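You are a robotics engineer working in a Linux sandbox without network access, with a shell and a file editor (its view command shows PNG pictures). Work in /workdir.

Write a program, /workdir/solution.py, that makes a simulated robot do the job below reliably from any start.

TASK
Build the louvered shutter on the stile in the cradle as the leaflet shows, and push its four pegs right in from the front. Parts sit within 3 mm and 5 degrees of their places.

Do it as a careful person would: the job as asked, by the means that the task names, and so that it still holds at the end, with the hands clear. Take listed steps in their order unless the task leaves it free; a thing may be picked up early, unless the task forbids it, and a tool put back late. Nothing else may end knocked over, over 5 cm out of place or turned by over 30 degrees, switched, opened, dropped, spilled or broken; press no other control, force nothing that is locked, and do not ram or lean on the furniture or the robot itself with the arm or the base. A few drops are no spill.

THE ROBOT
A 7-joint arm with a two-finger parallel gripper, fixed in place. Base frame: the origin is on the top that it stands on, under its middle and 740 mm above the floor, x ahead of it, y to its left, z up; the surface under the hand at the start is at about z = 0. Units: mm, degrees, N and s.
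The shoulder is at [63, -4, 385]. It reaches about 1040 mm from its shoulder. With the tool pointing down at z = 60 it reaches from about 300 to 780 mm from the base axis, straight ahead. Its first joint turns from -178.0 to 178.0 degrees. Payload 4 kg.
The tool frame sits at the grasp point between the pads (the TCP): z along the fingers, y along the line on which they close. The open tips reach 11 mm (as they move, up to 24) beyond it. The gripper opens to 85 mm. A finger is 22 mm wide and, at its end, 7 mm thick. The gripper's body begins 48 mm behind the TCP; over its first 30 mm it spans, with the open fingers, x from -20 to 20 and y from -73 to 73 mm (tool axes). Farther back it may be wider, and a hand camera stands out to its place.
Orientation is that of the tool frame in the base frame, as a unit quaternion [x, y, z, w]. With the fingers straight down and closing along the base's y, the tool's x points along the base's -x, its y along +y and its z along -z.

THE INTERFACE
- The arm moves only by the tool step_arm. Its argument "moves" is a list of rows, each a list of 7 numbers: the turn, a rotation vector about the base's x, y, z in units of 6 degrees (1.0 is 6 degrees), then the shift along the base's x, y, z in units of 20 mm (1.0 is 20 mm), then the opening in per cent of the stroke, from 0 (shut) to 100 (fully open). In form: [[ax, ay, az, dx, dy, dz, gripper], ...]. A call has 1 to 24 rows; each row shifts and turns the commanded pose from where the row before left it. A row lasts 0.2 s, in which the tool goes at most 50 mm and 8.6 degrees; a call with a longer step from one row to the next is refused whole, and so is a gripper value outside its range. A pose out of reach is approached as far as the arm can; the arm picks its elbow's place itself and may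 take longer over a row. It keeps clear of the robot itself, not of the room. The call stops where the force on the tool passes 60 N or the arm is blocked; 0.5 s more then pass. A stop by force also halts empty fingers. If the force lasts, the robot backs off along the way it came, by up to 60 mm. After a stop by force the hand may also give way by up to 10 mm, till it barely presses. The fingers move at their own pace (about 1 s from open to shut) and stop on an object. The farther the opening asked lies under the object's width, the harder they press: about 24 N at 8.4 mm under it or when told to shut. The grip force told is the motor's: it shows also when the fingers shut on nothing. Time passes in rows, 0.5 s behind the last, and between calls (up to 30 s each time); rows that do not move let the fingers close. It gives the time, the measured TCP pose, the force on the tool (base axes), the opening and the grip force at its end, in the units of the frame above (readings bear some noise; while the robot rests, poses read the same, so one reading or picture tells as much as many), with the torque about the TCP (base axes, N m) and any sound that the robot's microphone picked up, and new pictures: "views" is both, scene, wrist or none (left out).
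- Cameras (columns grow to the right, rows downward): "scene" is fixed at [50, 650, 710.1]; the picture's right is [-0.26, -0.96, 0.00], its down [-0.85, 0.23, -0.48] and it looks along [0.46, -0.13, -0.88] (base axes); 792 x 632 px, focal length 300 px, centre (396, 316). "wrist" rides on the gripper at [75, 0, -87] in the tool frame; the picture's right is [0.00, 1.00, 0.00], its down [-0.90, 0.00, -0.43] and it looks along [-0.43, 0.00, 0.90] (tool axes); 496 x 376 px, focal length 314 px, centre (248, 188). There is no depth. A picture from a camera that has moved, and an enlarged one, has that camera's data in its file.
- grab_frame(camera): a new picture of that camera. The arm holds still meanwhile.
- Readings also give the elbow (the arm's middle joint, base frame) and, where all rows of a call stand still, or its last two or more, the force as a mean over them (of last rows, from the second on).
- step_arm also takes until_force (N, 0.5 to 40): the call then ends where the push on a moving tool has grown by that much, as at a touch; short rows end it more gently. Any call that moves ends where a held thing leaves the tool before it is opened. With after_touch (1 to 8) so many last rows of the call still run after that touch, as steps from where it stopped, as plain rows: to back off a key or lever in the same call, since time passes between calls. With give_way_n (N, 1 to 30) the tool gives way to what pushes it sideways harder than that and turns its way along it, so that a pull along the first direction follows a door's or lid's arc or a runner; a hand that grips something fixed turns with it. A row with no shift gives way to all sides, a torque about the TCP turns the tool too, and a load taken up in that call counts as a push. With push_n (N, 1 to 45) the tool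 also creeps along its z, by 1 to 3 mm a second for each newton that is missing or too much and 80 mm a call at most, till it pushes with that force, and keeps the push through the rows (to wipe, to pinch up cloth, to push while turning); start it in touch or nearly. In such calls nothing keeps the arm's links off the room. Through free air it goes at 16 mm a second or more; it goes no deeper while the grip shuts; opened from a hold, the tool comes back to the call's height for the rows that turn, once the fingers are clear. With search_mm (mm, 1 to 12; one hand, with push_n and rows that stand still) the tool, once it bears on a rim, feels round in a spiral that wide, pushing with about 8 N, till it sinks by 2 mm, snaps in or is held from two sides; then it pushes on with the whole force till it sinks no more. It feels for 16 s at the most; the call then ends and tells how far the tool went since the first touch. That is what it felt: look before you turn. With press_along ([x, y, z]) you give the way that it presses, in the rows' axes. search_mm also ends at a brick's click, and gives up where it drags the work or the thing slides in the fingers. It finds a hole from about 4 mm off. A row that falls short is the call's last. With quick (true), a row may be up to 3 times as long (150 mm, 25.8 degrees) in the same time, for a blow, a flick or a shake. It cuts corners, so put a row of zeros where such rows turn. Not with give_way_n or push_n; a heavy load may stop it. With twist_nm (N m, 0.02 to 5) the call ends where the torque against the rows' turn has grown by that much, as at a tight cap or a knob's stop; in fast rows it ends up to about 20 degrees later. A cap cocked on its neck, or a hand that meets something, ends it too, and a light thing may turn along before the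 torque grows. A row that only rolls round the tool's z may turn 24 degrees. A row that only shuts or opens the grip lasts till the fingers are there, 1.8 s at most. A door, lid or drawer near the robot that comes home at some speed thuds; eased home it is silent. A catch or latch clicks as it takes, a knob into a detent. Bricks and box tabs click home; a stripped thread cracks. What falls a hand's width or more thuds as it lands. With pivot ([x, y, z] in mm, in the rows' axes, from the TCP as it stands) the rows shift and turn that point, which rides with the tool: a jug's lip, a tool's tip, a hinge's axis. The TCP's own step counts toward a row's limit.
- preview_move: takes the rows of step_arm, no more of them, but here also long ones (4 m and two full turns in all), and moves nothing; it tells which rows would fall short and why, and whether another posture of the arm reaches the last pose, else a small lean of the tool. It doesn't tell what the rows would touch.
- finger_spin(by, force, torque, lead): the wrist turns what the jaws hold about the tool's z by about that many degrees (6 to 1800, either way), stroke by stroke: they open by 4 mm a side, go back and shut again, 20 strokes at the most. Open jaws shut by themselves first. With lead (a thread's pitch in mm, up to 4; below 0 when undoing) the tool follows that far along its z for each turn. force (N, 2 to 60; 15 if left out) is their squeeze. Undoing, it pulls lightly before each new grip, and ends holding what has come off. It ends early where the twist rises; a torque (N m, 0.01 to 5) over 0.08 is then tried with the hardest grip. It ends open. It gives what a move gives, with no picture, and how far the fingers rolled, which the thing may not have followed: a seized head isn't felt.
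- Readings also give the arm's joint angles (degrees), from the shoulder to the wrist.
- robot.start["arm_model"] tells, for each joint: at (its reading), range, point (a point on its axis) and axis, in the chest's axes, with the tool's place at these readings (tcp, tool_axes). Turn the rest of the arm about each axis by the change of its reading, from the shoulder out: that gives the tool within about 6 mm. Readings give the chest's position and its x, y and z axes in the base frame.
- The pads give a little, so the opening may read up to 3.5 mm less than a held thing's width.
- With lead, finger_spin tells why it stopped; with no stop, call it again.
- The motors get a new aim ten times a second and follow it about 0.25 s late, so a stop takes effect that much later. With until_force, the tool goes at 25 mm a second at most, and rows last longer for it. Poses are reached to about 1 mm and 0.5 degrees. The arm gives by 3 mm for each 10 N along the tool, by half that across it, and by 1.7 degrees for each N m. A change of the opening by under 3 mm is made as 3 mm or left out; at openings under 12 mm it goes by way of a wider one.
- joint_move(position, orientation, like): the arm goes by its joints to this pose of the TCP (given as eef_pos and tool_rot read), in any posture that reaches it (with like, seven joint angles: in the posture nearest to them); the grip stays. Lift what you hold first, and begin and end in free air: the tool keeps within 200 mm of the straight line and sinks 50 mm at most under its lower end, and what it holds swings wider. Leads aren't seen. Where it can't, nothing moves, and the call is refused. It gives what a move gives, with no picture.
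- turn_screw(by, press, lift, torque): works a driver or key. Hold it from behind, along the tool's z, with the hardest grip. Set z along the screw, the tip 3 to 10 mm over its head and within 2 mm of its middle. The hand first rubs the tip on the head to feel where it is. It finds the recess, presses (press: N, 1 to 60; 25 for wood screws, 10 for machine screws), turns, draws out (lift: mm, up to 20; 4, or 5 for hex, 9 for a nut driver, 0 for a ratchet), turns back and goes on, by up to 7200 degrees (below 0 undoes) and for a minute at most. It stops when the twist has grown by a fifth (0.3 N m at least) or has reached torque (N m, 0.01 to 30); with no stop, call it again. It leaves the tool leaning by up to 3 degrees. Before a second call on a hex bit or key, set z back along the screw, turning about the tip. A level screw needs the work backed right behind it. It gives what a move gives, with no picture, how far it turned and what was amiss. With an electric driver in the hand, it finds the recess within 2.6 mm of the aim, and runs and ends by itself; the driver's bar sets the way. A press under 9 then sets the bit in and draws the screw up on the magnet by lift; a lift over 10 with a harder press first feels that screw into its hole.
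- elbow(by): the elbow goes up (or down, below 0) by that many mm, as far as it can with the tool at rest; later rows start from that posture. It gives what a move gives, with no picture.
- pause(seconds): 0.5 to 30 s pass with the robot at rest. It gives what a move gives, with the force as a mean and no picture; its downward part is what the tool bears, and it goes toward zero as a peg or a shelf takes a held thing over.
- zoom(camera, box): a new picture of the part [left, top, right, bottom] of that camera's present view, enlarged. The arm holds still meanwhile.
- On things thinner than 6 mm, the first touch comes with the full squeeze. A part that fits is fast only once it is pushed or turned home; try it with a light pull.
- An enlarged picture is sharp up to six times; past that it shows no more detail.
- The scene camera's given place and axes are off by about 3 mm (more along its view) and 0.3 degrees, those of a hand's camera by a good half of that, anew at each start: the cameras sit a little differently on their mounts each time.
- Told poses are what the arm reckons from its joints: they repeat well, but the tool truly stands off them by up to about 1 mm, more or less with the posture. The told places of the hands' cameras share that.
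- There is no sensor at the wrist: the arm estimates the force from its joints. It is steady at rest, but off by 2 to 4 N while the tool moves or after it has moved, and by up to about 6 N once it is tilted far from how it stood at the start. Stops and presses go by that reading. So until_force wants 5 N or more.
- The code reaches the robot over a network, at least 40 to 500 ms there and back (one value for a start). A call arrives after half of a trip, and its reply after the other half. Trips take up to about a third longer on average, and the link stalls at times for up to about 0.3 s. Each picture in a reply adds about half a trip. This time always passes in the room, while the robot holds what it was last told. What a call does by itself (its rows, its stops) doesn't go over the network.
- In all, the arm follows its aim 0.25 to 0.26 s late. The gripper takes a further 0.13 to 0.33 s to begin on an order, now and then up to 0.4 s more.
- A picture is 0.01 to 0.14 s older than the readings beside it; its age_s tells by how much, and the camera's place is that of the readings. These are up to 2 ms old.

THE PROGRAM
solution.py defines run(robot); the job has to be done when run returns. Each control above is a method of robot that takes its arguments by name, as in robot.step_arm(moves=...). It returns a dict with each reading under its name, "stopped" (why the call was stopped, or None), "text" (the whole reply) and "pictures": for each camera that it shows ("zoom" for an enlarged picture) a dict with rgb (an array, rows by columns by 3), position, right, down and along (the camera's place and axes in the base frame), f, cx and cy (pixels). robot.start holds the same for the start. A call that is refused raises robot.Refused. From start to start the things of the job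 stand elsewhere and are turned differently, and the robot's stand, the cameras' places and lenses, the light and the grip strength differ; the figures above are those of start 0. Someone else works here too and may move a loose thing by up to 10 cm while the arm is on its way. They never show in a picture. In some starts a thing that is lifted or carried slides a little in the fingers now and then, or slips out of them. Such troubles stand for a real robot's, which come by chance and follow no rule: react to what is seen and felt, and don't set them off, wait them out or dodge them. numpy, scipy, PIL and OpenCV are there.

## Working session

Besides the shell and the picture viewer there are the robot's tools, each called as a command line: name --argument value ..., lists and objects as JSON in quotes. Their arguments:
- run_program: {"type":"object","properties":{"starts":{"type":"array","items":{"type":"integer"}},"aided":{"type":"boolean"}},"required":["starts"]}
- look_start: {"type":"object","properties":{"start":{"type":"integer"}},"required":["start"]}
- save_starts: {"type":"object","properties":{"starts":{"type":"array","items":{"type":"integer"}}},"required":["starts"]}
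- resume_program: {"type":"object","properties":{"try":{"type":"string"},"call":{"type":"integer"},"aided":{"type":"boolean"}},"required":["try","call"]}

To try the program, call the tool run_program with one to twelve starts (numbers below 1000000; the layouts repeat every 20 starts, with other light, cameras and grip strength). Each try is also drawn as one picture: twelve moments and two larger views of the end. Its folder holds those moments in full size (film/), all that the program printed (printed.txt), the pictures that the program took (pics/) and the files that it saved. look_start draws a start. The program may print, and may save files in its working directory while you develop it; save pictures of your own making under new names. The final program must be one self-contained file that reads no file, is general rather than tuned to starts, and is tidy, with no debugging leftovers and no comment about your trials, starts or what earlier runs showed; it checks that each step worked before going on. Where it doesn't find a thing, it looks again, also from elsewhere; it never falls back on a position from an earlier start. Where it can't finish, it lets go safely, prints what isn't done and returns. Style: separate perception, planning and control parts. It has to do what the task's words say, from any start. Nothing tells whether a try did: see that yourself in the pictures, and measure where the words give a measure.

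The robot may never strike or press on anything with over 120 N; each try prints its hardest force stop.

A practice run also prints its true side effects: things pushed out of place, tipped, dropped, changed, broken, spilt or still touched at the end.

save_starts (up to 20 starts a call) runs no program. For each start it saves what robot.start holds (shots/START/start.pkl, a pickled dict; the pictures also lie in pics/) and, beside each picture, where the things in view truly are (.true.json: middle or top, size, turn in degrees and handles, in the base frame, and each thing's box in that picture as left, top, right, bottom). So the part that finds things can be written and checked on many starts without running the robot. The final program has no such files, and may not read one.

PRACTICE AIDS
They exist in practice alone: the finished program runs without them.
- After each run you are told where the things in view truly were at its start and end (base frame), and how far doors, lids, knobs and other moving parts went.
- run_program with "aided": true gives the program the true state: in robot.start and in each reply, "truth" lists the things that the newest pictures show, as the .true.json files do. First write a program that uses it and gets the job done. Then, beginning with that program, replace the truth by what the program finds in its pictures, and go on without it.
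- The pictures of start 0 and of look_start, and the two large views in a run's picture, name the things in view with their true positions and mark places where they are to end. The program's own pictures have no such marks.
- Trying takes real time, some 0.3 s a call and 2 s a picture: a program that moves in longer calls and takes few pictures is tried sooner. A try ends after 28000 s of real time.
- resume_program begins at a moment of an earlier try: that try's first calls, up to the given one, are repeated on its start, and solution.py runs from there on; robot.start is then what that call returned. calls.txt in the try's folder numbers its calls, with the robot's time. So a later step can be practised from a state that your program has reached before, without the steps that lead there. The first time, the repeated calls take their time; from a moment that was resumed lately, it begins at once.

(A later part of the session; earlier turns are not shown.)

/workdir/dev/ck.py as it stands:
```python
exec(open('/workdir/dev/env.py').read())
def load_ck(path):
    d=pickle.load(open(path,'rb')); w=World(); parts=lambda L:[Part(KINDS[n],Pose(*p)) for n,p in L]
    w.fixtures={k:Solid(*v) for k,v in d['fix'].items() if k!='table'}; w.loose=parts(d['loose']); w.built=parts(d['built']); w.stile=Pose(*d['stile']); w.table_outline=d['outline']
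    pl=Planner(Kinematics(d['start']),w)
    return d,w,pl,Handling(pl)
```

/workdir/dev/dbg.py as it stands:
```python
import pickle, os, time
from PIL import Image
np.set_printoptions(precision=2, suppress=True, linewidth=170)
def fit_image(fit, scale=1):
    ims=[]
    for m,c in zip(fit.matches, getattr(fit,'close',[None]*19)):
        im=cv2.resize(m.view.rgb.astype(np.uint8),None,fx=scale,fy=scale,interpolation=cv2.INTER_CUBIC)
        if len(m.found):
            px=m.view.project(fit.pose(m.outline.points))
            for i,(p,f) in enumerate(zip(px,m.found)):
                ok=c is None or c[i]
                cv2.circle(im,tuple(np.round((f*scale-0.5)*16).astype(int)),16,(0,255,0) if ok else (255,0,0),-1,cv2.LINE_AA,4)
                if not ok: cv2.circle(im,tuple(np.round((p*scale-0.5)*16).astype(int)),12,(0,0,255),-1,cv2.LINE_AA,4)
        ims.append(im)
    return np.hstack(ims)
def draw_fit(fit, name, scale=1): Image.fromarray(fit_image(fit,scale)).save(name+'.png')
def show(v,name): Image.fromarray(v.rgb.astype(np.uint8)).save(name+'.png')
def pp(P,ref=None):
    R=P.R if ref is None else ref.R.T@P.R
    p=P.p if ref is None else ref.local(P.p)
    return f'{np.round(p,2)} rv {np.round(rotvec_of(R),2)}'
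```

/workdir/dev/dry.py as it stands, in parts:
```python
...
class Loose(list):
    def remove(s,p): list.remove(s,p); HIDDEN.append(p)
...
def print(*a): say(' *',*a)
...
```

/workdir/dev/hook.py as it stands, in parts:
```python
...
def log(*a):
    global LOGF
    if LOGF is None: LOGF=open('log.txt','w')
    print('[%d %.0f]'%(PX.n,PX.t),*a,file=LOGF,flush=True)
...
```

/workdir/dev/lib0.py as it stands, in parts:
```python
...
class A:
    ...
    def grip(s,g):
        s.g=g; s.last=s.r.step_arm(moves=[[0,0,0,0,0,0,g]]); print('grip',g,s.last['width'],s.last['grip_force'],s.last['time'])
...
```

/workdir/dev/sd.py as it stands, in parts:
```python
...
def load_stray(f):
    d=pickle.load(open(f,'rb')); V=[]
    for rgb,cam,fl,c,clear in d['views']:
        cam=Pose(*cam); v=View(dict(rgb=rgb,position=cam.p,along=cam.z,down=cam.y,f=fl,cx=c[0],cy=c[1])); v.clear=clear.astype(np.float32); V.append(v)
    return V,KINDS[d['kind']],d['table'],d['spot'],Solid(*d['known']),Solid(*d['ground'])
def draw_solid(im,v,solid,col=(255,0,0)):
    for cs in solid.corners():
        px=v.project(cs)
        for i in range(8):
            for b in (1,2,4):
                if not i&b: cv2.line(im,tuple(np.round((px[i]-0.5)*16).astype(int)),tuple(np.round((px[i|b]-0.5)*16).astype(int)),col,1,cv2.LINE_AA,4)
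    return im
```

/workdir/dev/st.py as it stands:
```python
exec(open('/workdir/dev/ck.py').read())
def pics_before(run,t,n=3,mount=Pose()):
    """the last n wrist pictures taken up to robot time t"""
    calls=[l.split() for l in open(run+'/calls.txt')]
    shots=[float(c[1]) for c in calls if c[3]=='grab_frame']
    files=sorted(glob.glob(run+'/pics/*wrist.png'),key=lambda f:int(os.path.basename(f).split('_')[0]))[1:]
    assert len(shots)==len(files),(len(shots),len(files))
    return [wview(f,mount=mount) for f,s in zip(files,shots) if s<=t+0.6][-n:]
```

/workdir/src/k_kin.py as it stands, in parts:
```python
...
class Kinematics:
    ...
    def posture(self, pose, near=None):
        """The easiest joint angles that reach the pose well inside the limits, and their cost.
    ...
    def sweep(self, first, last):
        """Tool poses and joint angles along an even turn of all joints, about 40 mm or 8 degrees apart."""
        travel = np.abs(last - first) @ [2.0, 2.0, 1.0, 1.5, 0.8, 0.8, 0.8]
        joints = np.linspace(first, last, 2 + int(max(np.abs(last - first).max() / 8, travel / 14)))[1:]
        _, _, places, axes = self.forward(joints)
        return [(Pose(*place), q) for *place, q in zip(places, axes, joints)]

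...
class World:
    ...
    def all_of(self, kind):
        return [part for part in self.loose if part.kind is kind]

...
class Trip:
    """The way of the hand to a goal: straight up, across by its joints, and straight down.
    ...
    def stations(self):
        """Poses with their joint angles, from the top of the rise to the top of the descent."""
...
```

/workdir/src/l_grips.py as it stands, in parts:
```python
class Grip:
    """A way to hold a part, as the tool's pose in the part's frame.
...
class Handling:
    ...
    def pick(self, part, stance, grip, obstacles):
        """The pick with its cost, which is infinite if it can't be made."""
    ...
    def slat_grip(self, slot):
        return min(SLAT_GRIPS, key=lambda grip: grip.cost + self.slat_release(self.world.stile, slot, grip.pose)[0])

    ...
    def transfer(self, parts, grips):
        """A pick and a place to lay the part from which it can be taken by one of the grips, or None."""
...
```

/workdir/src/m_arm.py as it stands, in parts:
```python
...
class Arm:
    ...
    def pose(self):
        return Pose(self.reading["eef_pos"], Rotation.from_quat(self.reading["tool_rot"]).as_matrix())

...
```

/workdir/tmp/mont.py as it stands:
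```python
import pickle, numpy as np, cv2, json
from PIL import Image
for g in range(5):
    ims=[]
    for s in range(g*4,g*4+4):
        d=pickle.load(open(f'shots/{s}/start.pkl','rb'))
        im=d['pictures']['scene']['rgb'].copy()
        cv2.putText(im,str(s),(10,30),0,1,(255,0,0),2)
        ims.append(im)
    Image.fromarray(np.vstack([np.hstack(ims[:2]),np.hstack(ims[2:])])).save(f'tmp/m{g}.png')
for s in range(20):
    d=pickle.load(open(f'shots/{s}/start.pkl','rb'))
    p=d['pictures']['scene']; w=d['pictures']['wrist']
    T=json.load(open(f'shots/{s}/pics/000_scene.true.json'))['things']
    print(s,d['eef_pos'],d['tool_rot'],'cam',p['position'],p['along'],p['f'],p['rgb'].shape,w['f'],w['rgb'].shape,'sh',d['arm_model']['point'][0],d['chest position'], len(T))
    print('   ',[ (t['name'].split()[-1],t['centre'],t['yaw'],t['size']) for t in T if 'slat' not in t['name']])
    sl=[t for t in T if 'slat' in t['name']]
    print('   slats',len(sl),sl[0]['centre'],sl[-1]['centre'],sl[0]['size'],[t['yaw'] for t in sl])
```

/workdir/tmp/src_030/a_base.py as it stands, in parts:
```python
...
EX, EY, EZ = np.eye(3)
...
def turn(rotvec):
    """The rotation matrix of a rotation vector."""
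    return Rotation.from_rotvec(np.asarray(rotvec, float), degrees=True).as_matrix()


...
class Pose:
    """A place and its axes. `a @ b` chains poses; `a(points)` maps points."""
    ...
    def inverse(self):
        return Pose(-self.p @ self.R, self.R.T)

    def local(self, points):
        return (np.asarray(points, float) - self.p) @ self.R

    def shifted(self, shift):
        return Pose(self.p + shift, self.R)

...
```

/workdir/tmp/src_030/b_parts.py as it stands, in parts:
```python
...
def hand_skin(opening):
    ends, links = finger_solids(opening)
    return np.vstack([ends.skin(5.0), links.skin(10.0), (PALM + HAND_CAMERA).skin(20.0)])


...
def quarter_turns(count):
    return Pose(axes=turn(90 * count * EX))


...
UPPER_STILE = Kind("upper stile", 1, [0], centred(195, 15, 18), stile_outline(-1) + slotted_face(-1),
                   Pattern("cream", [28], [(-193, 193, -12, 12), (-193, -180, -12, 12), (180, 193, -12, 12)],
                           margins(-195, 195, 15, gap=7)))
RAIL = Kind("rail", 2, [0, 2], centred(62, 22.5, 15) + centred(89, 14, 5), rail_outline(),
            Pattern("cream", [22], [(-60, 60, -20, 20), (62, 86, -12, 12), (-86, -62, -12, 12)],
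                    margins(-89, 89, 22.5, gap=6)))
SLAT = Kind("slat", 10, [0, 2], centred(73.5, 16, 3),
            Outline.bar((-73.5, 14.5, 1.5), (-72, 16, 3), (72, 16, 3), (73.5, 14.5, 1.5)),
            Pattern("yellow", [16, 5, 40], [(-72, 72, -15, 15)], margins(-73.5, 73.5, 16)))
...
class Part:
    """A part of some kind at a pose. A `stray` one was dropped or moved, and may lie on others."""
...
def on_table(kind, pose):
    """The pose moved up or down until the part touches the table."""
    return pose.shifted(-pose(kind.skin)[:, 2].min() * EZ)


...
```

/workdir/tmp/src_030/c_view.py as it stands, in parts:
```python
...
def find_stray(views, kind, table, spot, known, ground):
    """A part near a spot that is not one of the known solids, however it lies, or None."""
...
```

```bash
cd /workdir && cat dev/sd.py; sed -n 1,150p src/c_view.py
```

```text
exec(open('/workdir/dev/st.py').read())
def load_stray(f):
    d=pickle.load(open(f,'rb')); V=[]
    for rgb,cam,fl,c,clear in d['views']:
        cam=Pose(*cam); v=View(dict(rgb=rgb,position=cam.p,along=cam.z,down=cam.y,f=fl,cx=c[0],cy=c[1])); v.clear=clear.astype(np.float32); V.append(v)
    return V,KINDS[d['kind']],d['table'],d['spot'],Solid(*d['known']),Solid(*d['ground'])
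def draw_solid(im,v,solid,col=(255,0,0)):
    for cs in solid.corners():
        px=v.project(cs)
        for i in range(8):
            for b in (1,2,4):
                if not i&b: cv2.line(im,tuple(np.round((px[i]-0.5)*16).astype(int)),tuple(np.round((px[i|b]-0.5)*16).astype(int)),col,1,cv2.LINE_AA,4)
    return im
# =============================================================================
# Perception
# =============================================================================

CHANNELS = np.array([[1 / 3, 1 / 3, 1 / 3], [0.8, 0.0, -0.8], [1.0, -1.0, 0.0]], np.float32)


class View:
    """A picture with its camera, corrected by the camera's measured mounting error."""

    NEAREST = 10.0

    def __init__(self, picture, mount=Pose(), hand=Solid()):
        self.rgb = np.asarray(picture["rgb"], np.float32)
        self.channels = self.rgb @ CHANNELS.T
        self.told = Pose(picture["position"], axes_from(picture["along"], np.asarray(picture["down"])))
        self.camera = self.told @ mount
        self.f = picture["f"]
        self.centre = np.array([picture["cx"], picture["cy"]])
        self.size = np.array(self.rgb.shape[1::-1])
        self.clear = self.free_of(hand.grown(1.5))

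    def remount(self, mount):
        self.camera = self.told @ mount

    def project(self, points, camera=None):
        local = (camera or self.camera).local(points)
        return self.centre + self.f * local[..., :2] / np.maximum(local[..., 2:], 1.0)

    def inside(self, pixels, margin=2.0):
        return np.all((pixels > margin) & (pixels < self.size - margin), axis=-1)

    def box_round(self, points, camera):
        """The part of the picture, of the same shape, that shows the points to this camera with a margin."""
        pixels = self.project(points, camera)
        size = self.size * np.clip(((np.ptp(pixels, axis=0) + 16) / self.size).max(), 1 / 5, 1)
        corner = np.clip((pixels.min(axis=0) + pixels.max(axis=0) - size) / 2, 0, self.size - size)
        return [int(round(value)) for value in (*corner, *(corner + size))]

    def free_of(self, solid):
        """A map of the picture that is 0 where the solid shows and 1 elsewhere."""
        free = np.ones(self.rgb.shape[:2], np.uint8)
        for corners in solid.corners():
            depths = self.camera.local(corners)[:, 2:] - self.NEAREST
            ahead = depths[:, 0] > 0
            shares = depths[ahead, None] / (depths[ahead, None] - depths[~ahead])
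            cuts = corners[ahead, None] + shares * (corners[~ahead] - corners[ahead, None])
            if ahead.any():
                pixels = self.project(np.vstack([corners[ahead], *cuts]))
                cv2.fillConvexPoly(free, cv2.convexHull(pixels.astype(np.int32)), 0)
        return free.astype(np.float32)

    @staticmethod
    def sample(image, pixels):
        """Values of the picture, or of a map of its size, at a 2-D array of pixels."""
        grid = np.asarray(pixels, np.float32) - 0.5
        return cv2.remap(image, grid[..., 0], grid[..., 1], cv2.INTER_LINEAR, borderMode=cv2.BORDER_REPLICATE)

    def shows(self, points, obstacles=Solid()):
        """Whether each point lies in the picture, hidden by neither the hand nor the obstacles."""
        pixels = self.project(points)
        clear = self.sample(self.clear, pixels[None])[0] > 0.99
        return self.inside(pixels, 3) & clear & ~obstacles.grown(-0.9).hides(self.camera.p, points)


class EdgeMatches:
    """Where the edges of a part, expected at a pose, really lie in a view.

    `lighter` says that the part is lighter than what lies behind it; holes are always darker.
    """

    MIN_CONTRAST = 4.0
    BLEED = 0.36  # Pixels by which the lighter side of a strong edge spreads into the darker.

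    def __init__(self, view, kind, pose, reach, obstacles, lighter):
        outline = kind.outline
        sight = unit(pose.local(view.camera.p) - outline.points)
        outline = outline.where((np.sum(sight * outline.seen, axis=1) > 0.25 * outline.rim)
                                & (np.sum(sight * outline.unseen, axis=1) <= 0))
        outline = outline.where(view.shows(pose(outline.points), obstacles + kind.solid.at(pose)))
        self.view, self.outline, self.expected = view, outline, outline
        self.found, self.across, self.scale = np.empty((0, 2)), np.empty((0, 2)), np.empty(0)
        if len(outline.points):
            self._search(pose, reach, outline.rim | lighter)

    def _search(self, pose, reach, darker_outside):
        view, outline = self.view, self.outline
        points = pose(outline.points)
        pixels = view.project(points)
        along = unit(view.project(points + outline.along @ pose.R.T) - pixels)
        across = along[:, ::-1] * [1, -1]
        outward = view.project(points + outline.outward @ pose.R.T) - pixels
        across *= np.where(np.sum(across * outward, axis=1) < 0, -1, 1)[:, None]
        scale = view.f / view.camera.local(points)[:, 2]
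        span = max(1.5, reach * np.median(scale))
        offsets = np.arange(-np.ceil(span) - 2, np.ceil(span) + 2.1, 0.5)
        line = pixels[:, None] + offsets[None, :, None] * across[:, None]
        width = np.clip(0.6 * np.median(scale), 0.7, 4.0)
        profile = np.mean([view.sample(view.channels, line + k * width * along[:, None])
                           for k in (-1, -0.5, 0, 0.5, 1)], axis=0)
        slope = cv2.GaussianBlur(np.gradient(profile, 0.5, axis=1), (7, 1), 1.2)
        strength = np.linalg.norm(slope, axis=2)
        usable = (slope[..., 0] * darker_outside[:, None] <= 0) & view.inside(line, 1)
        score = np.where(usable & (view.sample(view.clear, line) > 0.5), strength, 0.0)
        peaks = np.zeros_like(score, bool)
        peaks[:, 2:-2] = (strength[:, 2:-2] >= strength[:, 1:-3]) & (strength[:, 2:-2] > strength[:, 3:-1])
        merit = np.where(peaks, np.sqrt(score) * np.exp(-0.5 * (offsets / span) ** 2), 0.0)
        best = np.clip(merit.argmax(axis=1), 1, len(offsets) - 2)
        rows = np.arange(len(best))
        before, top, after = (strength[rows, best + k] for k in (-1, 0, 1))
        shift = np.clip(0.5 * (before - after) / np.minimum(before - 2 * top + after, -1e-6), -1, 1)
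        good = (merit[rows, best] > 0) & (top > self.MIN_CONTRAST)
        inner, outer = (profile[rows, np.clip(best + k, 0, len(offsets) - 1), 0] + 1 for k in (-4, 4))
        bleed = self.BLEED * np.tanh(np.log(inner / outer))
        self.found = (pixels + (offsets[best] + 0.5 * shift - bleed)[:, None] * across)[good]
        self.outline, self.across, self.scale = outline.where(good), across[good], scale[good]

    def misses(self, pose, camera=None):
        """How far, in pixels, each edge point at this pose lies from its match."""
        pixels = self.view.project(pose(self.outline.points), camera)
        return np.sum((pixels - self.found) * self.across, axis=1)


def robust(misses, worth=60):
    """Residuals that discount outliers and together count as no more than `worth` readings."""
    return np.sign(misses) * np.sqrt(np.log1p(misses ** 2) * min(1.0, worth / len(misses)))


class Fit:
    """A part's pose, refined from a guess until its outline lies on the pictures' edges.

    `freedom` gives, for the part's three shifts and three turns, how far the guess may be
    off; zero holds that coordinate. `support` is the share of the visible outline that
    ends up on an edge, `end_support` that of its crosswise edges, and `count` the number
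    of points that do.
    """

    def __init__(self, views, kind, guess, freedom, reaches=(4.0, 2.0, 0.8), obstacles=Solid(), lighter=False):
        freedom = np.asarray(freedom, float)
        free, change = freedom > 0, np.zeros(6)
        self.pose, self.support, self.end_support, self.count = guess, 0.0, 0.0, 0
        for reach in reaches:
            self.matches = [EdgeMatches(view, kind, self.pose, reach, obstacles, lighter) for view in views]
            if sum(len(m.found) for m in self.matches) < 8:
                return
            noise = np.concatenate([np.maximum(0.4, 0.15 * reach * m.scale) for m in self.matches])

            def residuals(values):
                change[free] = values
                pose = guess.nudged(change)
```

```bash
cd /workdir && sed -n 150,166p src/c_view.py; cat > dev/sv.py <<'E'
# usage: sv.py stray.pkl... : redo find_stray, draw each view with the result (red) and known solids near (blue)
exec(open('/workdir/dev/sd.py').read())
rows=[]
for f in sys.argv[1:]:
    V,kind,table,spot,known,ground=load_stray(f); t=time.time(); r=find_stray(V,kind,table,spot,known,ground)
    print(f,r and (r.pose.p.round(1),r.pose.x.round(2),r.pose.z.round(2)),'%.0fs'%(time.time()-t)); row=[]
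    for v in V:
        im=np.ascontiguousarray(v.rgb.astype(np.uint8))
        if r: draw_solid(im,v,r.solid)
        row.append(im)
    while len(row)<3: row.append(row[0]*0)
    rows.append(np.hstack(row))
Image.fromarray(np.vstack(rows)).save('/workdir/tmp/m.png')
E
ls runs/031_start{38,39,40}/stray*; OMP_NUM_THREADS=1 python3 dev/sv.py runs/031_start38/stray352.pkl runs/031_start39/stray408.pkl runs/031_start52/stray757.pkl
```

```text
                pose = guess.nudged(change)
                misses = np.concatenate([m.misses(pose) for m in self.matches])
                return np.concatenate([robust(misses / noise), values / freedom[free]])

            change[free] = least_squares(residuals, change[free], x_scale=freedom[free], max_nfev=20, ftol=1e-4).x
            self.pose = guess.nudged(change)
        self.close = [np.abs(m.misses(self.pose)) < np.maximum(0.9, 0.43 * reaches[-1] * m.scale)
                      for m in self.matches]
        along = np.concatenate([m.outline.along[close, 0] for m, close in zip(self.matches, self.close)])
        expected = np.concatenate([m.expected.along[:, 0] for m in self.matches])
        self.count, self.support = len(along), len(along) / len(expected)
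        self.end_support = (np.sum(np.abs(along) < 0.5) + 2) / (np.sum(np.abs(expected) < 0.5) + 2)


def calibrate(views, stile):
    """The hand camera's mounting error and the lower stile's pose, from several views of it."""
    fits = [Fit([view], LOWER_STILE, stile, (5, 5, 5, 0.5, 0.5, 1), lighter=True) for view in views]
runs/031_start38/stray130.pkl
runs/031_start38/stray268.pkl
runs/031_start38/stray274.pkl
runs/031_start38/stray281.pkl
runs/031_start38/stray352.pkl
runs/031_start38/stray358.pkl
runs/031_start38/stray364.pkl
runs/031_start38/stray406.pkl
runs/031_start38/stray413.pkl
runs/031_start39/stray408.pkl
runs/031_start39/stray429.pkl
runs/031_start39/stray453.pkl
runs/031_start39/stray485.pkl
runs/031_start39/stray517.pkl
runs/031_start39/stray601.pkl
runs/031_start39/stray633.pkl
runs/031_start39/stray69.pkl
runs/031_start40/stray150.pkl
runs/031_start40/stray156.pkl
runs/031_start40/stray181.pkl
runs/031_start40/stray187.pkl
runs/031_start40/stray206.pkl
runs/031_start40/stray231.pkl
runs/031_start40/stray237.pkl
runs/031_start40/stray263.pkl
runs/031_start40/stray281.pkl
runs/031_start40/stray299.pkl
runs/031_start40/stray317.pkl
runs/031_start40/stray335.pkl
runs/031_start40/stray50.pkl
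runs/031_start40/stray56.pkl
runs/031_start40/stray62.pkl
runs/031_start40/stray68.pkl
runs/031_start40/stray74.pkl
runs/031_start38/stray352.pkl (array([ 499. , -160.1,    6.5]), array([-0.85, -0.53,  0.  ]), array([-0.12,  0.19,  0.98])) 1s
runs/031_start39/stray408.pkl (array([ 199. , -306.1,    9. ]), array([ 0.11,  0.99, -0.  ]), array([-0.35,  0.04,  0.94])) 0s
runs/031_start52/stray757.pkl (array([397.5,  66. ,  30.8]), array([ 0.99, -0.1 ,  0.05]), array([-0.02,  0.27,  0.96])) 1s
```

View /workdir/tmp/m.png

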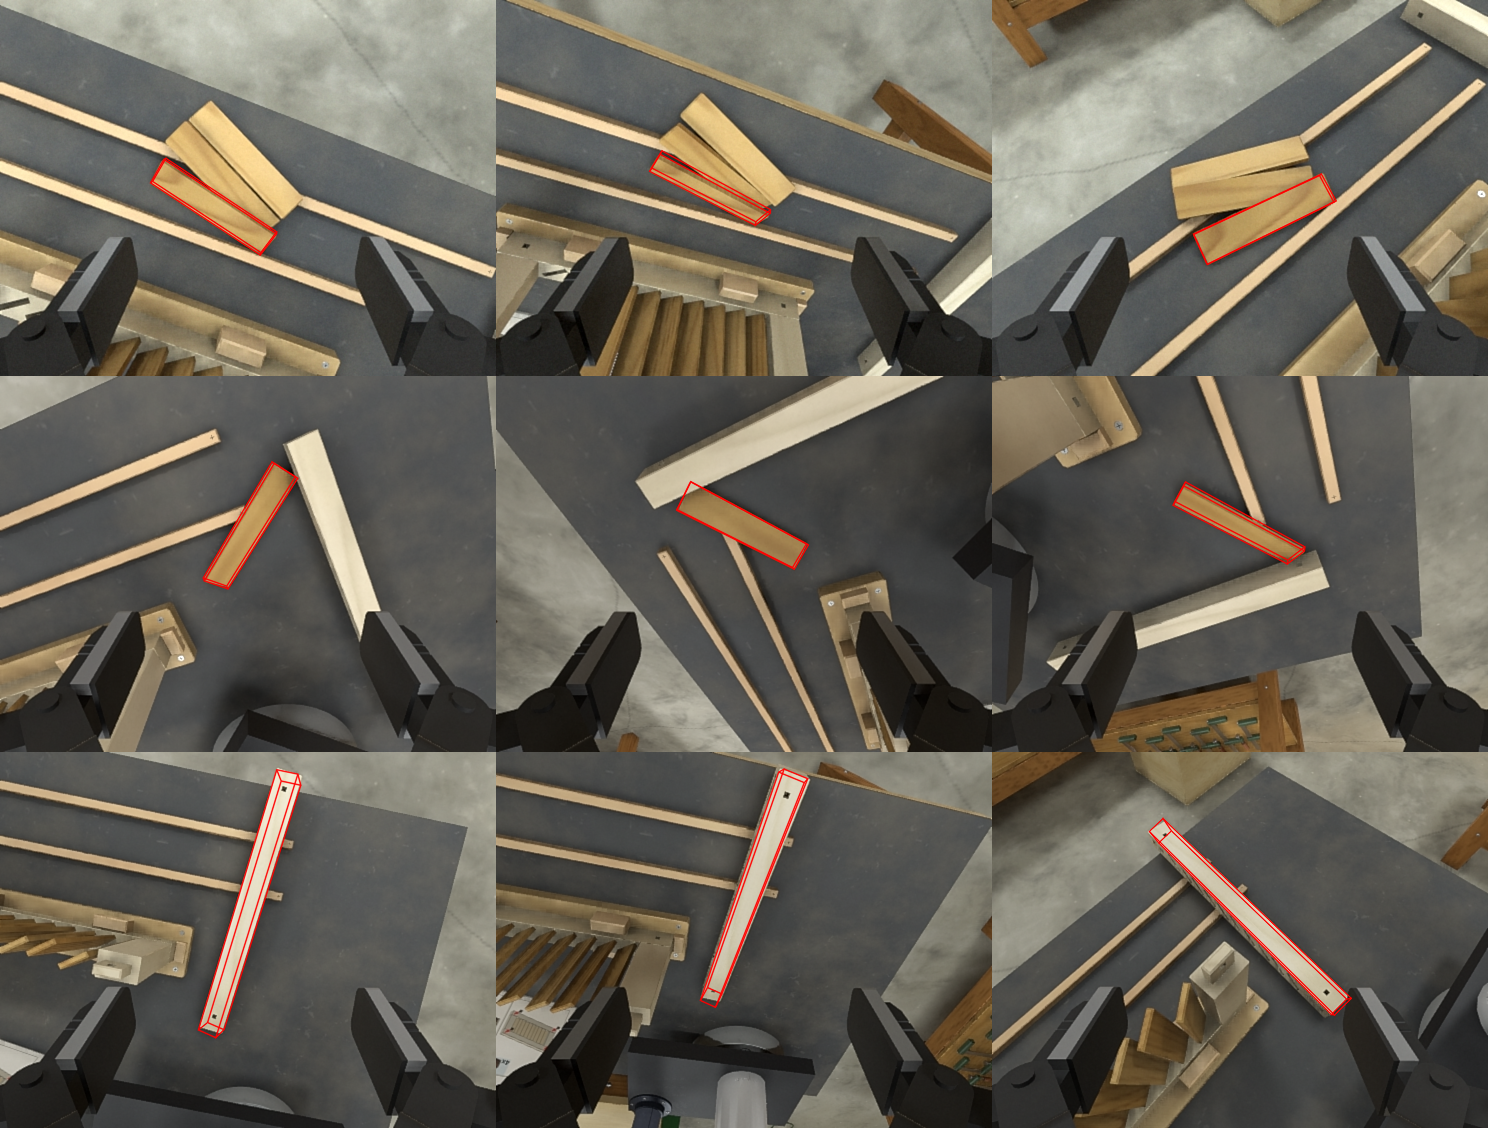

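```bash
cd /workdir && sed -n '/===== slat 6/,/===== slat 8/p' runs/031_start38/log.txt | grep -v "STOP\|REFUSED\|fit built\|fit held" | cut -c1-200 | head -40; echo; sed -n '/===== rail 1/,$p' runs/031_start40/log.txt | grep -v "STOP\|REFUSED\|fit built\|fit held" | cut -c1-230 | head -48; cat dev/mont.py; ls runs/031_start39/pics | sed -n '95,125p' | grep png | tr '\n' ' '
```

```text
[239 499] ===== slat 6
[242 505] fit lying slat [ 1.99 -0.64 -0.  ] rv [-0.   -0.   -0.02] sup 0.85 end 0.60 n 105
[243 508] feel -0.9 err [ 0.5 -0.4 -0.4] F [-1.2  0.6 -1.8] T [-0.08, -0.15, 0.03]
[244 509] opening 0 -> 32.0 grip 35.2
[246 514] INJECT slat at [-464.  -68.   54.]
[249 518] opening 0 -> 0.0 grip 27.7
[249 518] PRINT slat 6: the slat slipped out of the fingers (injected)
[268 558] fit lying slat [-0.01  0.   -0.01] rv [ 0.03 -0.    0.  ] sup 0.88 end 0.95 n 315
[268 558] stray slat [ 196. -359.   32.] 3 ('[ 197.43 -356.76   34.88] rv [ -28.42  -14.07 -127.94]', array([-0.59, -0.69,  0.43]), array([0.27, 0.33, 0.9 ]))
[274 573] stray slat [ 196. -359.   31.] 3 None
[281 593] fit lying slat [-0.06 -0.08 -1.74] rv [-11.04  -0.13  -0.02] sup 0.77 end 0.96 n 270
[281 593] stray slat [685.  29.  10.] 3 ('[704.41   8.73  15.07] rv [ -0.    -0.   -44.11]', array([ 0.72, -0.7 ,  0.  ]), array([0., 0., 1.]))
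[281 593] survey [('slat', [197.0, -357.0, 35.0]), ('slat', [704.0, 9.0, 15.0])] missing []
[285 609] fit lying slat [-0.58 -0.63 -0.79] rv [ 0.38 -0.1  -0.08] sup 1.00 end 1.00 n 123
[286 612] feel 0.7 err [0.1 0.  0.7] F [-1.2 -0.2  0.5] T [-0.09, -0.07, 0.24]
[287 614] opening 0 -> 32.0 grip 34.5
[296 632] feel 0.3 err [ 0.4 -0.3  0.4] F [-2.1  0.9  0.9] T [-0.2, -0.04, 0.2]
[297 634] opening 37.0 -> 36.9 grip 0.1
[299 635] ===== slat 7
[302 640] fit lying slat [ 0.59 -0.63 -0.  ] rv [ 0.  0. -0.] sup 1.00 end 1.00 n 123
[303 643] feel -0.2 err [-0.1 -0.7  0.3] F [-1.3  0.9 -1. ] T [-0.19, -0.2, 0.11]
[304 644] opening 0 -> 32.0 grip 34.6
[311 658] feel 0.7 err [ 0.3 -0.   0.6] F [-1.1  0.2  0.3] T [0.02, -0.06, 0.03]
[312 659] opening 40.0 -> 40.8 grip 0.1
[317 673] fit lying slat [-0.44  0.59 -0.  ] rv [ 0.    0.   -0.16] sup 0.99 end 0.98 n 122
[318 676] feel -0.2 err [-0.3 -0.1 -0. ] F [-1.9 -1.5 -0.2] T [-0.06, -0.05, 0.22]
[319 678] opening 0 -> 32.0 grip 34.9
[328 696] feel 0.6 err [ 0.6 -0.3  1.3] F [-2.7  0.3  1.8] T [-0.08, -0.18, 0.0]
[329 697] opening 37.0 -> 36.9 grip 0.0
[331 699] ===== slat 8

[18 53] ===== rail 1
[22 78] fit lying rail [-1.01  0.2   0.  ] rv [0.   0.   0.01] sup 1.00 end 1.00 n 134
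[23 81] feel -0.7 err [ 0.7  0.2 -0.7] F [-2.7 -1.8  1.5] T [0.24, -0.35, 0.2]
[24 83] opening 0 -> 44.8 grip 42.6
[27 90] INJECT rail at [  40. -158.  106.]
[30 94] opening 0 -> 0.0 grip 23.6
[30 94] PRINT rail 1: the rail slipped out of the fingers (injected)
[50 138] fit lying rail [-0. -0.  0.] rv [ 0.14 -0.02  0.  ] sup 0.87 end 0.77 n 636
[50 138] stray rail [340. 225.  10.] 3 ('[369.93 246.05  32.16] rv [ 8.43 -2.89 30.65]', array([0.86, 0.5 , 0.09]), array([-0.01, -0.15,  0.99]))
[56 155] stray slat [396. 142.  15.] 3 None
[62 169] fit lying slat [-0.04 -0.03  0.09] rv [-0.14  0.01  0.02] sup 0.56 end 0.84 n 187
[62 169] stray slat [448. 267.  10.] 3 ('[394.59 163.51  13.17] rv [  -2.64   -5.45 -175.32]', array([-1.  , -0.08,  0.03]), array([0.03, 0.06, 1.  ]))
[68 188] fit lying slat [-0.   -1.    1.47] rv [ 3.14 -0.93 -0.71] sup 0.75 end 0.53 n 257
[68 188] stray slat [448. 267.  10.] 3 ('[395.71 141.98  18.41] rv [  -2.13   13.6  -173.24]', array([-0.99, -0.11,  0.02]), array([ 0.03, -0.15,  0.99]))
[74 208] fit lying slat [-0.01  0.   -0.  ] rv [ 0.01 -0.02  0.  ] sup 0.87 end 0.95 n 190
[74 208] stray slat [448. 267.  10.] 3 ('[409.21 265.31  14.51] rv [-0.7  -0.34 -1.59]', array([ 1.  , -0.03,  0.01]), array([-0.01,  0.01,  1.  ]))
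[74 208] survey [('rail', [370.0, 246.0, 32.0]), ('slat', [395.0, 164.0, 13.0]), ('slat', [396.0, 142.0, 18.0]), ('slat', [409.0, 265.0, 15.0])] missing []
[77 216] fit lying rail [ 0.16  0.65 -0.49] rv [ 0.75 -0.33  0.  ] sup 0.85 end 0.73 n 114
[78 218] feel 0.8 err [-0.6 -0.9  0.4] F [ 1.5 -1.1 -0.1] T [0.2, 0.09, 0.2]
[79 220] opening 0 -> 45.1 grip 42.3
[88 240] feel 0.8 err [-0.6 -0.3  0.9] F [ 4.  -1.1  0. ] T [-0.05, 0.25, 0.36]
[89 242] opening 50.1 -> 50.0 grip 0.0
[91 244] ===== rail 2
[95 255] fit lying rail [0.07 0.91 0.  ] rv [0.   0.   0.08] sup 0.73 end 0.66 n 131
[96 258] feel -1.1 err [-0.  -0.3 -0.6] F [-2.5 -1.3  1.4] T [0.28, -0.31, 0.25]
[97 260] opening 0 -> 45.1 grip 42.3
[106 279] feel 0.3 err [-0.2  0.4 -0.3] F [ 1.9 -0.7  0.8] T [0.01, 0.1, 0.12]
[107 280] opening 53.1 -> 53.2 grip 0.2
[112 289] fit lying rail [0.03 0.61 0.  ] rv [ 0.    0.   -0.12] sup 0.93 end 1.00 n 129
[113 292] feel 0.5 err [-0.9  0.6 -0.1] F [-1.2 -5.   0.9] T [0.7, -0.28, 0.64]
[114 294] opening 0 -> 44.8 grip 42.9
[123 310] feel 0.8 err [0.2 0.4 0.5] F [ 3.4 -1.2  2.3] T [0.11, 0.17, 0.25]
[124 312] opening 50.0 -> 50.0 grip 0.1
[126 314] ===== slat 1
[129 319] fit lying slat [-0.09  0.22  0.09] rv [-0.39 -0.09  0.78] sup 0.49 end 0.29 n 60
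[129 319] PRINT slat 1: the slat is not where it was
[150 363] fit lying slat [-0.08 -0.28  0.43] rv [ 0.24 -0.05 -0.04] sup 0.54 end 0.62 n 170
[150 363] stray slat [393. 178.  15.] 3 ('[393.71 172.    10.15] rv [  -5.44   -9.17 -174.99]', array([-0.99, -0.08,  0.07]), array([0.06, 0.11, 0.99]))
[156 378] fit lying slat [ 0.32  0.82 -2.91] rv [13.42 -0.45 -0.5 ] sup 0.87 end 0.95 n 279
[156 378] stray slat [395. 142.  15.] 3 ('[395.88 141.99  14.95] rv [   0.49    0.02 -173.22]', array([-0.99, -0.12, -0.01]), array([-0.01, -0.  ,  1.  ]))
[156 378] survey [('slat', [409.0, 265.0, 15.0]), ('slat', [394.0, 172.0, 10.0]), ('slat', [396.0, 142.0, 15.0])] missing []
[159 384] fit lying slat [ 0.85  0.18 -0.08] rv [ 0.   -0.18  0.14] sup 1.00 end 1.00 n 123
[160 387] feel 2.8 err [0.9 0.1 3.1] F [-3.5 -2.4  7.4] T [0.5, -0.14, 0.14]
[161 389] opening 0 -> 0.0 grip 33.5
[162 391] opening 40.0 -> 39.9 grip 0.1
[162 391] PRINT slat 1: the fingers missed the slat
[181 434] fit lying slat [ 0.02 -0.83 -0.82] rv [12.6  -0.14 -0.19] sup 0.88 end 0.95 n 305
[181 434] stray slat [392. 180.  15.] 3 ('[391.78 180.38  14.8 ] rv [  -0.     -0.01 -170.48]', array([-0.99, -0.17,  0.  ]), array([-0.,  0.,  1.]))
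import sys, numpy as np
from PIL import Image, ImageDraw
# usage: mont.py out ncols scale files...
out=sys.argv[1]; nc=int(sys.argv[2]); sc=float(sys.argv[3]); fs=sys.argv[4:]
ims=[Image.open(f).convert('RGB') for f in fs]
ims=[i.resize((int(i.width*sc),int(i.height*sc)),Image.LANCZOS) for i in ims]
w=max(i.width for i in ims); h=max(i.height for i in ims)
M=Image.new('RGB',(w*nc,h*((len(ims)+nc-1)//nc)))
for k,(i,f) in enumerate(zip(ims,fs)):
    ImageDraw.Draw(i).text((3,3),f.split('/')[-1],fill=(255,0,0))
    M.paste(i,((k%nc)*w,(k//nc)*h))
M.save(out)
262_wrist.png 269_zoom.png 275_wrist.png 279_wrist.png 285_wrist.png 294_wrist.png 301_zoom.png 307_wrist.png 311_wrist.png 317_wrist.png 326_wrist.png 334_zoom.png 340_wrist.png 343_wrist.png 350_wrist.png 
```

```bash
cd /workdir && ls runs/031_start38/pics/*.png | awk -F/ '{print $4}' | tr '\n' ' ' | cut -c400-1100; ls runs/031_start38/film; sed -n '296,335p' runs/031_start38/calls.txt | awk '{printf "%s %s %s; ",$1,$2,$4}'; sed -n '/===== slat 7/,/===== slat 8/p' runs/031_start38/log.txt | cut -c1-170 | grep -v "feel\|opening"
```

```text
png 156_wrist.png 159_wrist.png 163_wrist.png 171_zoom.png 178_wrist.png 182_wrist.png 189_wrist.png 198_wrist.png 205_zoom.png 212_wrist.png 215_wrist.png 221_wrist.png 229_wrist.png 237_zoom.png 243_wrist.png 247_wrist.png 253_wrist.png 262_wrist.png 271_zoom.png 278_wrist.png 281_wrist.png 294_wrist.png 297_wrist.png 299_wrist.png 301_wrist.png 303_wrist.png 306_wrist.png 309_wrist.png 311_wrist.png 313_wrist.png 315_wrist.png 318_wrist.png 321_wrist.png 323_wrist.png 327_wrist.png 336_zoom.png 342_wrist.png 345_wrist.png 353_wrist.png 361_wrist.png 370_zoom.png 376_wrist.png 379_wrist.png 385_wrist.png 387_wrist.png 390_wrist.png 392_wrist.png 394_wrist.png 396_wrist.png 398_wrist.png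 400
00_0s.png
01_54s.png
02_85s.png
03_124s.png
04_168s.png
05_235s.png
06_298s.png
07_416s.png
08_524s.png
09_722s.png
10_858s.png
11_979s.png
296 635.3 grab_frame; 297 639.1 joint_move; 298 640.5 step_arm; 299 640.7 grab_frame; 300 643.3 step_arm; 301 644.5 step_arm; 302 646.0 step_arm; 303 649.6 joint_move; 304 652.1 joint_move; 305 653.8 joint_move; 306 653.9 grab_frame; 307 655.4 step_arm; 308 657.5 step_arm; 309 658.7 step_arm; 310 659.8 step_arm; 311 661.2 step_arm; 312 671.9 joint_move; 313 673.0 step_arm; 314 673.1 grab_frame; 315 675.5 step_arm; 316 677.5 step_arm; 317 678.8 step_arm; 318 682.1 joint_move; 319 685.4 joint_move; 320 688.6 joint_move; 321 691.0 joint_move; 322 691.1 zoom; 323 693.1 step_arm; 324 694.0 step_arm; 325 695.8 step_arm; 326 697.0 step_arm; 327 698.6 step_arm; 328 698.8 grab_frame; 329 703.8 joint_move; 330 704.9 step_arm; 331 705.0 grab_frame; 332 706.2 step_arm; 333 712.0 step_arm; 334 713.5 step_arm; 335 714.4 step_arm; [299 635] ===== slat 7
[302 640] fit lying slat [ 0.59 -0.63 -0.  ] rv [ 0.  0. -0.] sup 1.00 end 1.00 n 123
[309 654] fit held slat [ -4.82  -1.13 -23.74] rv [-0.5  22.37  0.08] sup 1.00 end 1.00 n 97
[309 654] fit built upper stile [ 0.   -0.77  0.19] rv [0.   0.   0.03] sup 1.00 end 1.00 n 69
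[317 673] fit lying slat [-0.44  0.59 -0.  ] rv [ 0.    0.   -0.16] sup 0.99 end 0.98 n 122
[325 691] fit held slat [1.44 0.05 0.98] rv [-0.16 -0.22  0.94] sup 0.96 end 1.00 n 67
[325 691] fit built lower stile [ 0.36 -0.16  0.65] rv [ 0.   -0.    0.17] sup 0.97 end 1.00 n 93
[331 699] ===== slat 8
```

```bash
cd /workdir && ls runs/031_start38/f3[0-3]*; python3 dev/mont.py tmp/m.png 3 1.0 runs/031_start38/f302* runs/031_start38/f309_held* runs/031_start38/f425_held* runs/031_start39/f411* runs/031_start39/f432* runs/031_start39/film/11*; cat > dev/t37.py <<'E'
exec(open('/workdir/dev/ck.py').read())
d,w,pl,h=load_ck('runs/031_start38/ck_slat7.pkl')
for p in w.loose: print(p.kind.name,p.pose.p.round(),w.stile.local(p.pose.p).round())
plan=h.transfer([p for p in w.all_of(SLAT) if p.pose.p[0]>690],[h.slat_grip(6)]); pick,rest=plan; w.loose.remove(pick.part)
held=Part(SLAT,pick.grip.closed.inverse()); st=pick.hover.shifted(10*EZ); q=pl.kinematics.posture(st)[0]
print(pick.grip.pose.p,pick.tool.z)
t=Trip(pl,st,q,rest.shifted(35*EZ)@pick.grip.closed,32,held); S=t.stations()
for (p,a),(_,b) in zip(S,S[1:]):
    print('station',p.p.round(),a.round())
    for s,_ in pl.kinematics.sweep(a,b): print('   ',w.stile.local(s(held.pose.p)).round(),s(t.skin)[:,2].min().round())
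E
OMP_NUM_THREADS=1 python3 dev/t37.py
```

```text
runs/031_start38/f302_lying_slat.jpg
runs/031_start38/f309_built_upper.jpg
runs/031_start38/f309_held_slat.jpg
runs/031_start38/f317_lying_slat.jpg
runs/031_start38/f325_built_lower.jpg
runs/031_start38/f325_held_slat.jpg
runs/031_start38/f334_lying_slat.jpg
upper stile [ 168. -367.   18.] [-400.  -63.  -18.]
slat [599. -63.  15.] [ 120. -154.  -21.]
slat [ 571. -109.   15.] [  68. -166.  -21.]
slat [647. -36.  15.] [ 172. -168.  -21.]
peg [582. 176.   8.] [277.  28. -28.]
peg [470. 225.   8.] [232. 141. -28.]
peg [611. 238.   8.] [341.  50. -28.]
peg [644. 328.   8.] [428.  91. -28.]
slat [704.   9.  15.] [ 245. -177.  -21.]
[-43.     0.    15.53] [-0. -0. -1.]
station [735. -21.  85.] [ -2.  69.   0.  47.   0.  64. -42.]
    [ 226. -184.   32.] 60.0
    [ 207. -189.   32.] 60.0
    [ 188. -192.   31.] 59.0
    [ 169. -195.   31.] 59.0
    [ 149. -197.   30.] 58.0
    [ 129. -197.   30.] 58.0
    [ 110. -196.   30.] 58.0
    [  90. -194.   30.] 58.0
    [  70. -190.   31.] 59.0
    [  51. -186.   31.] 59.0
    [  32. -180.   32.] 60.0
    [  13. -173.   33.] 61.0
    [  -5. -165.   34.] 62.0
    [ -23. -156.   35.] 63.0
station [ 509. -208.   87.] [-25.  50.   0.  97.   0.  34. -54.]
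    [ -58. -163.   35.] 63.0
    [ -93. -167.   35.] 63.0
    [-128. -169.   35.] 63.0
    [-162. -167.   36.] 64.0
    [-196. -163.   36.] 64.0
    [-228. -156.   36.] 64.0
    [-260. -147.   37.] 65.0
    [-290. -135.   37.] 65.0
station [ 280. -380.   89.] [-60.  45.   0. 108.   0.  26. -53.]
    [-321. -120.   37.] 65.0
    [-349. -103.   37.] 65.0
    [-376.  -84.   38.] 66.0
    [-400.  -63.   38.] 66.0
```

View /workdir/tmp/m.png

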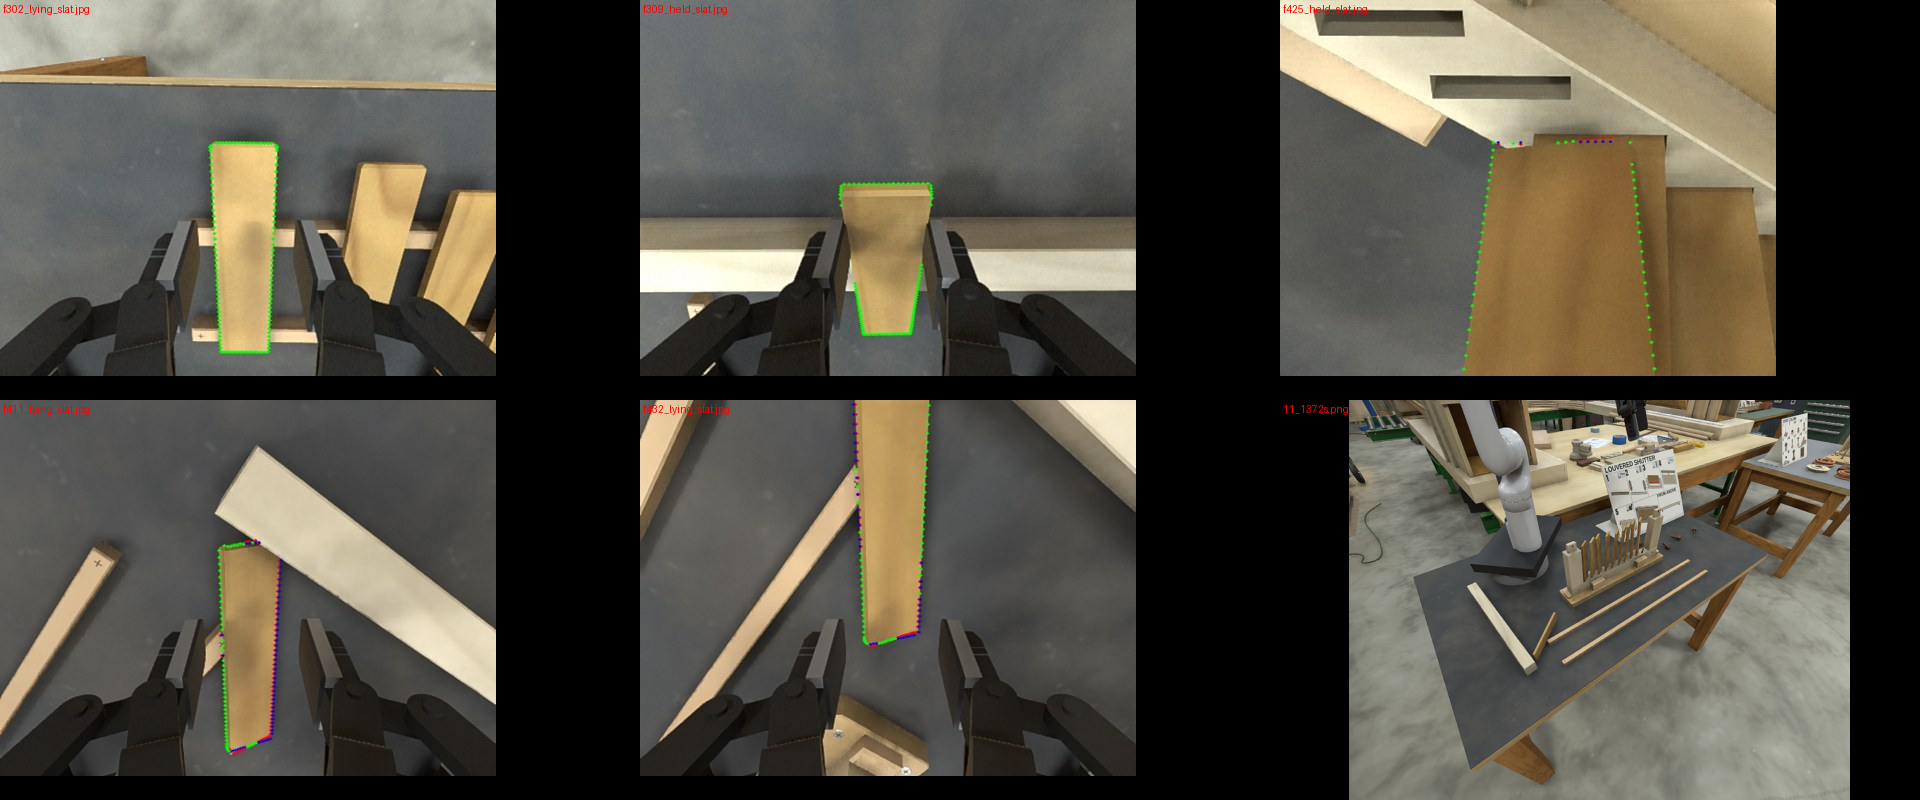

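```bash
cd /workdir && python3 - <<'E'
import re,glob,numpy as np
for f in sorted(glob.glob('runs/0[23][017]_start*/log.txt')):
    if f[5:8] not in('027','030','031'): continue
    for l in open(f):
        m=re.search(r'fit held (\D+) \[(.*?)\] rv \[(.*?)\] sup (\S+) end (\S+)',l)
        if m:
            p,r=(np.array(m[i].split(),float) for i in (2,3))
            if np.abs(r).max()>5 or np.abs(p).max()>6 or float(m[4])<0.6 or float(m[5])<0.4: print(f[5:16],l.strip()[:110])
E
cat > dev/t38.py <<'E'
exec(open('/workdir/dev/env.py').read())
for kind in (UPPER_STILE,RAIL):
  for depth in (13,10,8):
    for slack in (8,5):
      out=[]
      for lean in (0,25):
        g=Grip(kind,0,lean,2*kind.half[1]-depth,side=1)
        ok=[t for t in np.arange(30,80,1.0) if (on_table(kind,Pose(axes=turn(t*EX))@quarter_turns(-1))@g.closed)(hand_skin(round(g.width+slack)))[:,2].min()>2]
        out.append(max(ok))
      print(kind.name,depth,slack,out,'balance',round(np.degrees(np.arctan2(g.width,g.height)),1))
E
python3 dev/t38.py; sed -n 1,37p src/b_parts.py
```

```text
027_start27 [484 920] fit held upper stile [ 0.94  0.5  -0.79] rv [-0.22 -4.44 -0.41] sup 0.87 end 0.21 n 104
027_start27 [486 922] fit held upper stile [-0.04 -0.2   0.36] rv [ 0.04  0.15 -0.04] sup 0.88 end 0.32 n 106
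030_start31 [539 1244] fit held peg [ 8.9   0.43 -2.51] rv [ -0.12 -17.62  -0.93] sup 1.00 end 1.00 n 44
030_start31 [546 1255] fit held peg [-1.31  0.14 -0.56] rv [-0.1  20.81  0.44] sup 0.90 end 0.88 n 36
030_start32 [657 1600] fit held peg [1.76 1.24 1.22] rv [-0.04 -7.07  0.41] sup 0.96 end 1.00 n 53
030_start34 [64 151] fit held rail [ 7.63 -0.   -0.92] rv [-0.35 -0.4  -0.13] sup 0.98 end 0.94 n 96
030_start34 [468 978] fit held upper stile [-0.    0.35 -6.49] rv [-0.2   3.95  0.07] sup 0.98 end 1.00 n 58
030_start34 [623 1296] fit held peg [ 1.2  -0.69  1.74] rv [ 0.11 -7.43 -0.39] sup 0.87 end 0.96 n 45
031_start38 [309 654] fit held slat [ -4.82  -1.13 -23.74] rv [-0.5  22.37  0.08] sup 1.00 end 1.00 n 97
031_start38 [425 917] fit held slat [  3.79  -1.03 -17.  ] rv [-0.59 11.52 -0.28] sup 0.76 end 0.30 n 50
031_start38 [432 926] fit held slat [-2.76 -0.25  0.6 ] rv [-0.16 -0.4  -0.1 ] sup 0.80 end 0.30 n 56
031_start38 [439 934] fit held slat [2.67 0.32 0.09] rv [-0.29 -0.07  0.09] sup 0.81 end 0.35 n 58
031_start46 [326 650] fit held slat [ -3.17  -1.49 -25.77] rv [-0.25 19.2  -0.17] sup 0.71 end 0.23 n 67
031_start46 [576 1090] fit held peg [ 1.98 -0.13 -2.34] rv [ -0.17 -17.42  -0.06] sup 0.53 end 0.62 n 23
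031_start46 [583 1098] fit held peg [-2.62 -0.01  0.68] rv [ 0.02 21.9   0.02] sup 0.32 end 0.65 n 11
031_start46 [588 1106] fit held peg [-1.35 -0.    0.35] rv [ 0.07 21.69 -0.02] sup 0.32 end 0.65 n 11
031_start52 [172 482] fit held slat [-2.89  0.15  2.14] rv [-0.13  0.36 -0.08] sup 0.68 end 0.25 n 62
upper stile 13 8 [np.float64(48.0), np.float64(49.0)] balance 50.2
upper stile 13 5 [np.float64(50.0), np.float64(51.0)] balance 50.2
upper stile 10 8 [np.float64(52.0), np.float64(53.0)] balance 50.2
upper stile 10 5 [np.float64(54.0), np.float64(55.0)] balance 50.2
upper stile 8 8 [np.float64(54.0), np.float64(55.0)] balance 50.2
upper stile 8 5 [np.float64(56.0), np.float64(57.0)] balance 50.2
rail 13 8 [np.float64(62.0), np.float64(61.0)] balance 33.7
rail 13 5 [np.float64(64.0), np.float64(62.0)] balance 33.7
rail 10 8 [np.float64(64.0), np.float64(62.0)] balance 33.7
rail 10 5 [np.float64(64.0), np.float64(63.0)] balance 33.7
rail 8 8 [np.float64(64.0), np.float64(63.0)] balance 33.7
rail 8 5 [np.float64(65.0), np.float64(64.0)] balance 33.7
# -----------------------------------------------------------------------------
# The hand, in the tool frame, and the robot's stand, in the base frame.

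def tip_reach(opening):
    """How far the fingertips reach beyond the TCP; they move on arcs."""
    return np.sqrt(57.15 ** 2 - (opening / 2 - 5.5) ** 2) - 32.65


def strut(start, end, half_x, half_y):
    """A box that runs between two (y, z) points of the tool's middle plane."""
    start, end = np.array([0, *start], float), np.array([0, *end], float)
    axes = axes_from(end - start, np.cross(end - start, EX))
    return Solid((start + end) / 2, [half_x, half_y, np.linalg.norm(end - start) / 2], axes)


def finger_solids(opening):
    """The two fingers' ends, and their links."""
    gap, tip = opening / 2, tip_reach(opening)
    end = Solid.box((-11, 11), (gap, gap + 7), (tip - 37.5, tip))
    end += Solid.box((-7.5, 7.5), (gap + 6, gap + 13.5), (tip - 40, tip - 5))
    links = strut((gap + 8, tip - 9), (gap + 26, tip - 52), 7.5, 5)
    links += Solid.box((-14, 14), (gap, gap + 31), (tip - 60, tip - 41))
    links += strut((gap + 25, tip - 54), (53 + opening / 6, -84), 17, 7)
    links += strut((gap + 7, tip - 47), (13, -75), 19, 6)
    opposite = Pose(axes=turn(180 * EZ))
    return end + end.at(opposite), links + links.at(opposite)


PALM = (Solid.box((-20, 20), (-60, 60), (-95, -70)) + Solid.box((-20, 20), (-25, 25), (-70, -48))
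        + Solid.box((-38, 38), (-22, 22), (-170, -88)) + Solid.box((-25, 25), (-42, 42), (-170, -80))
        + Solid.box((-57, -30), (-18, 18), (-125, -83)) + Solid.box((30, 78), (-46, 46), (-172, -135)))
LENS = Pose([75.0, 0.0, -87.0], turn(-25.5 * EY))
HAND_CAMERA = Solid.box((-13, 13), (-13, 13), (-26, 1)).at(LENS)
STAND = (Solid.box((-90, 120), (-130, 190), (78, 100)) + Solid.box((-100, 100), (-100, 100), (0, 80))
         + Solid.box((12, 108), (-48, 48), (100, 440)) + Solid.box((-85, -25), (110, 190), (100, 900)))
UNDER_STAND = Solid.box((-90, 120), (-130, 190), (0, 100))  # Its plate juts out over the table.
```

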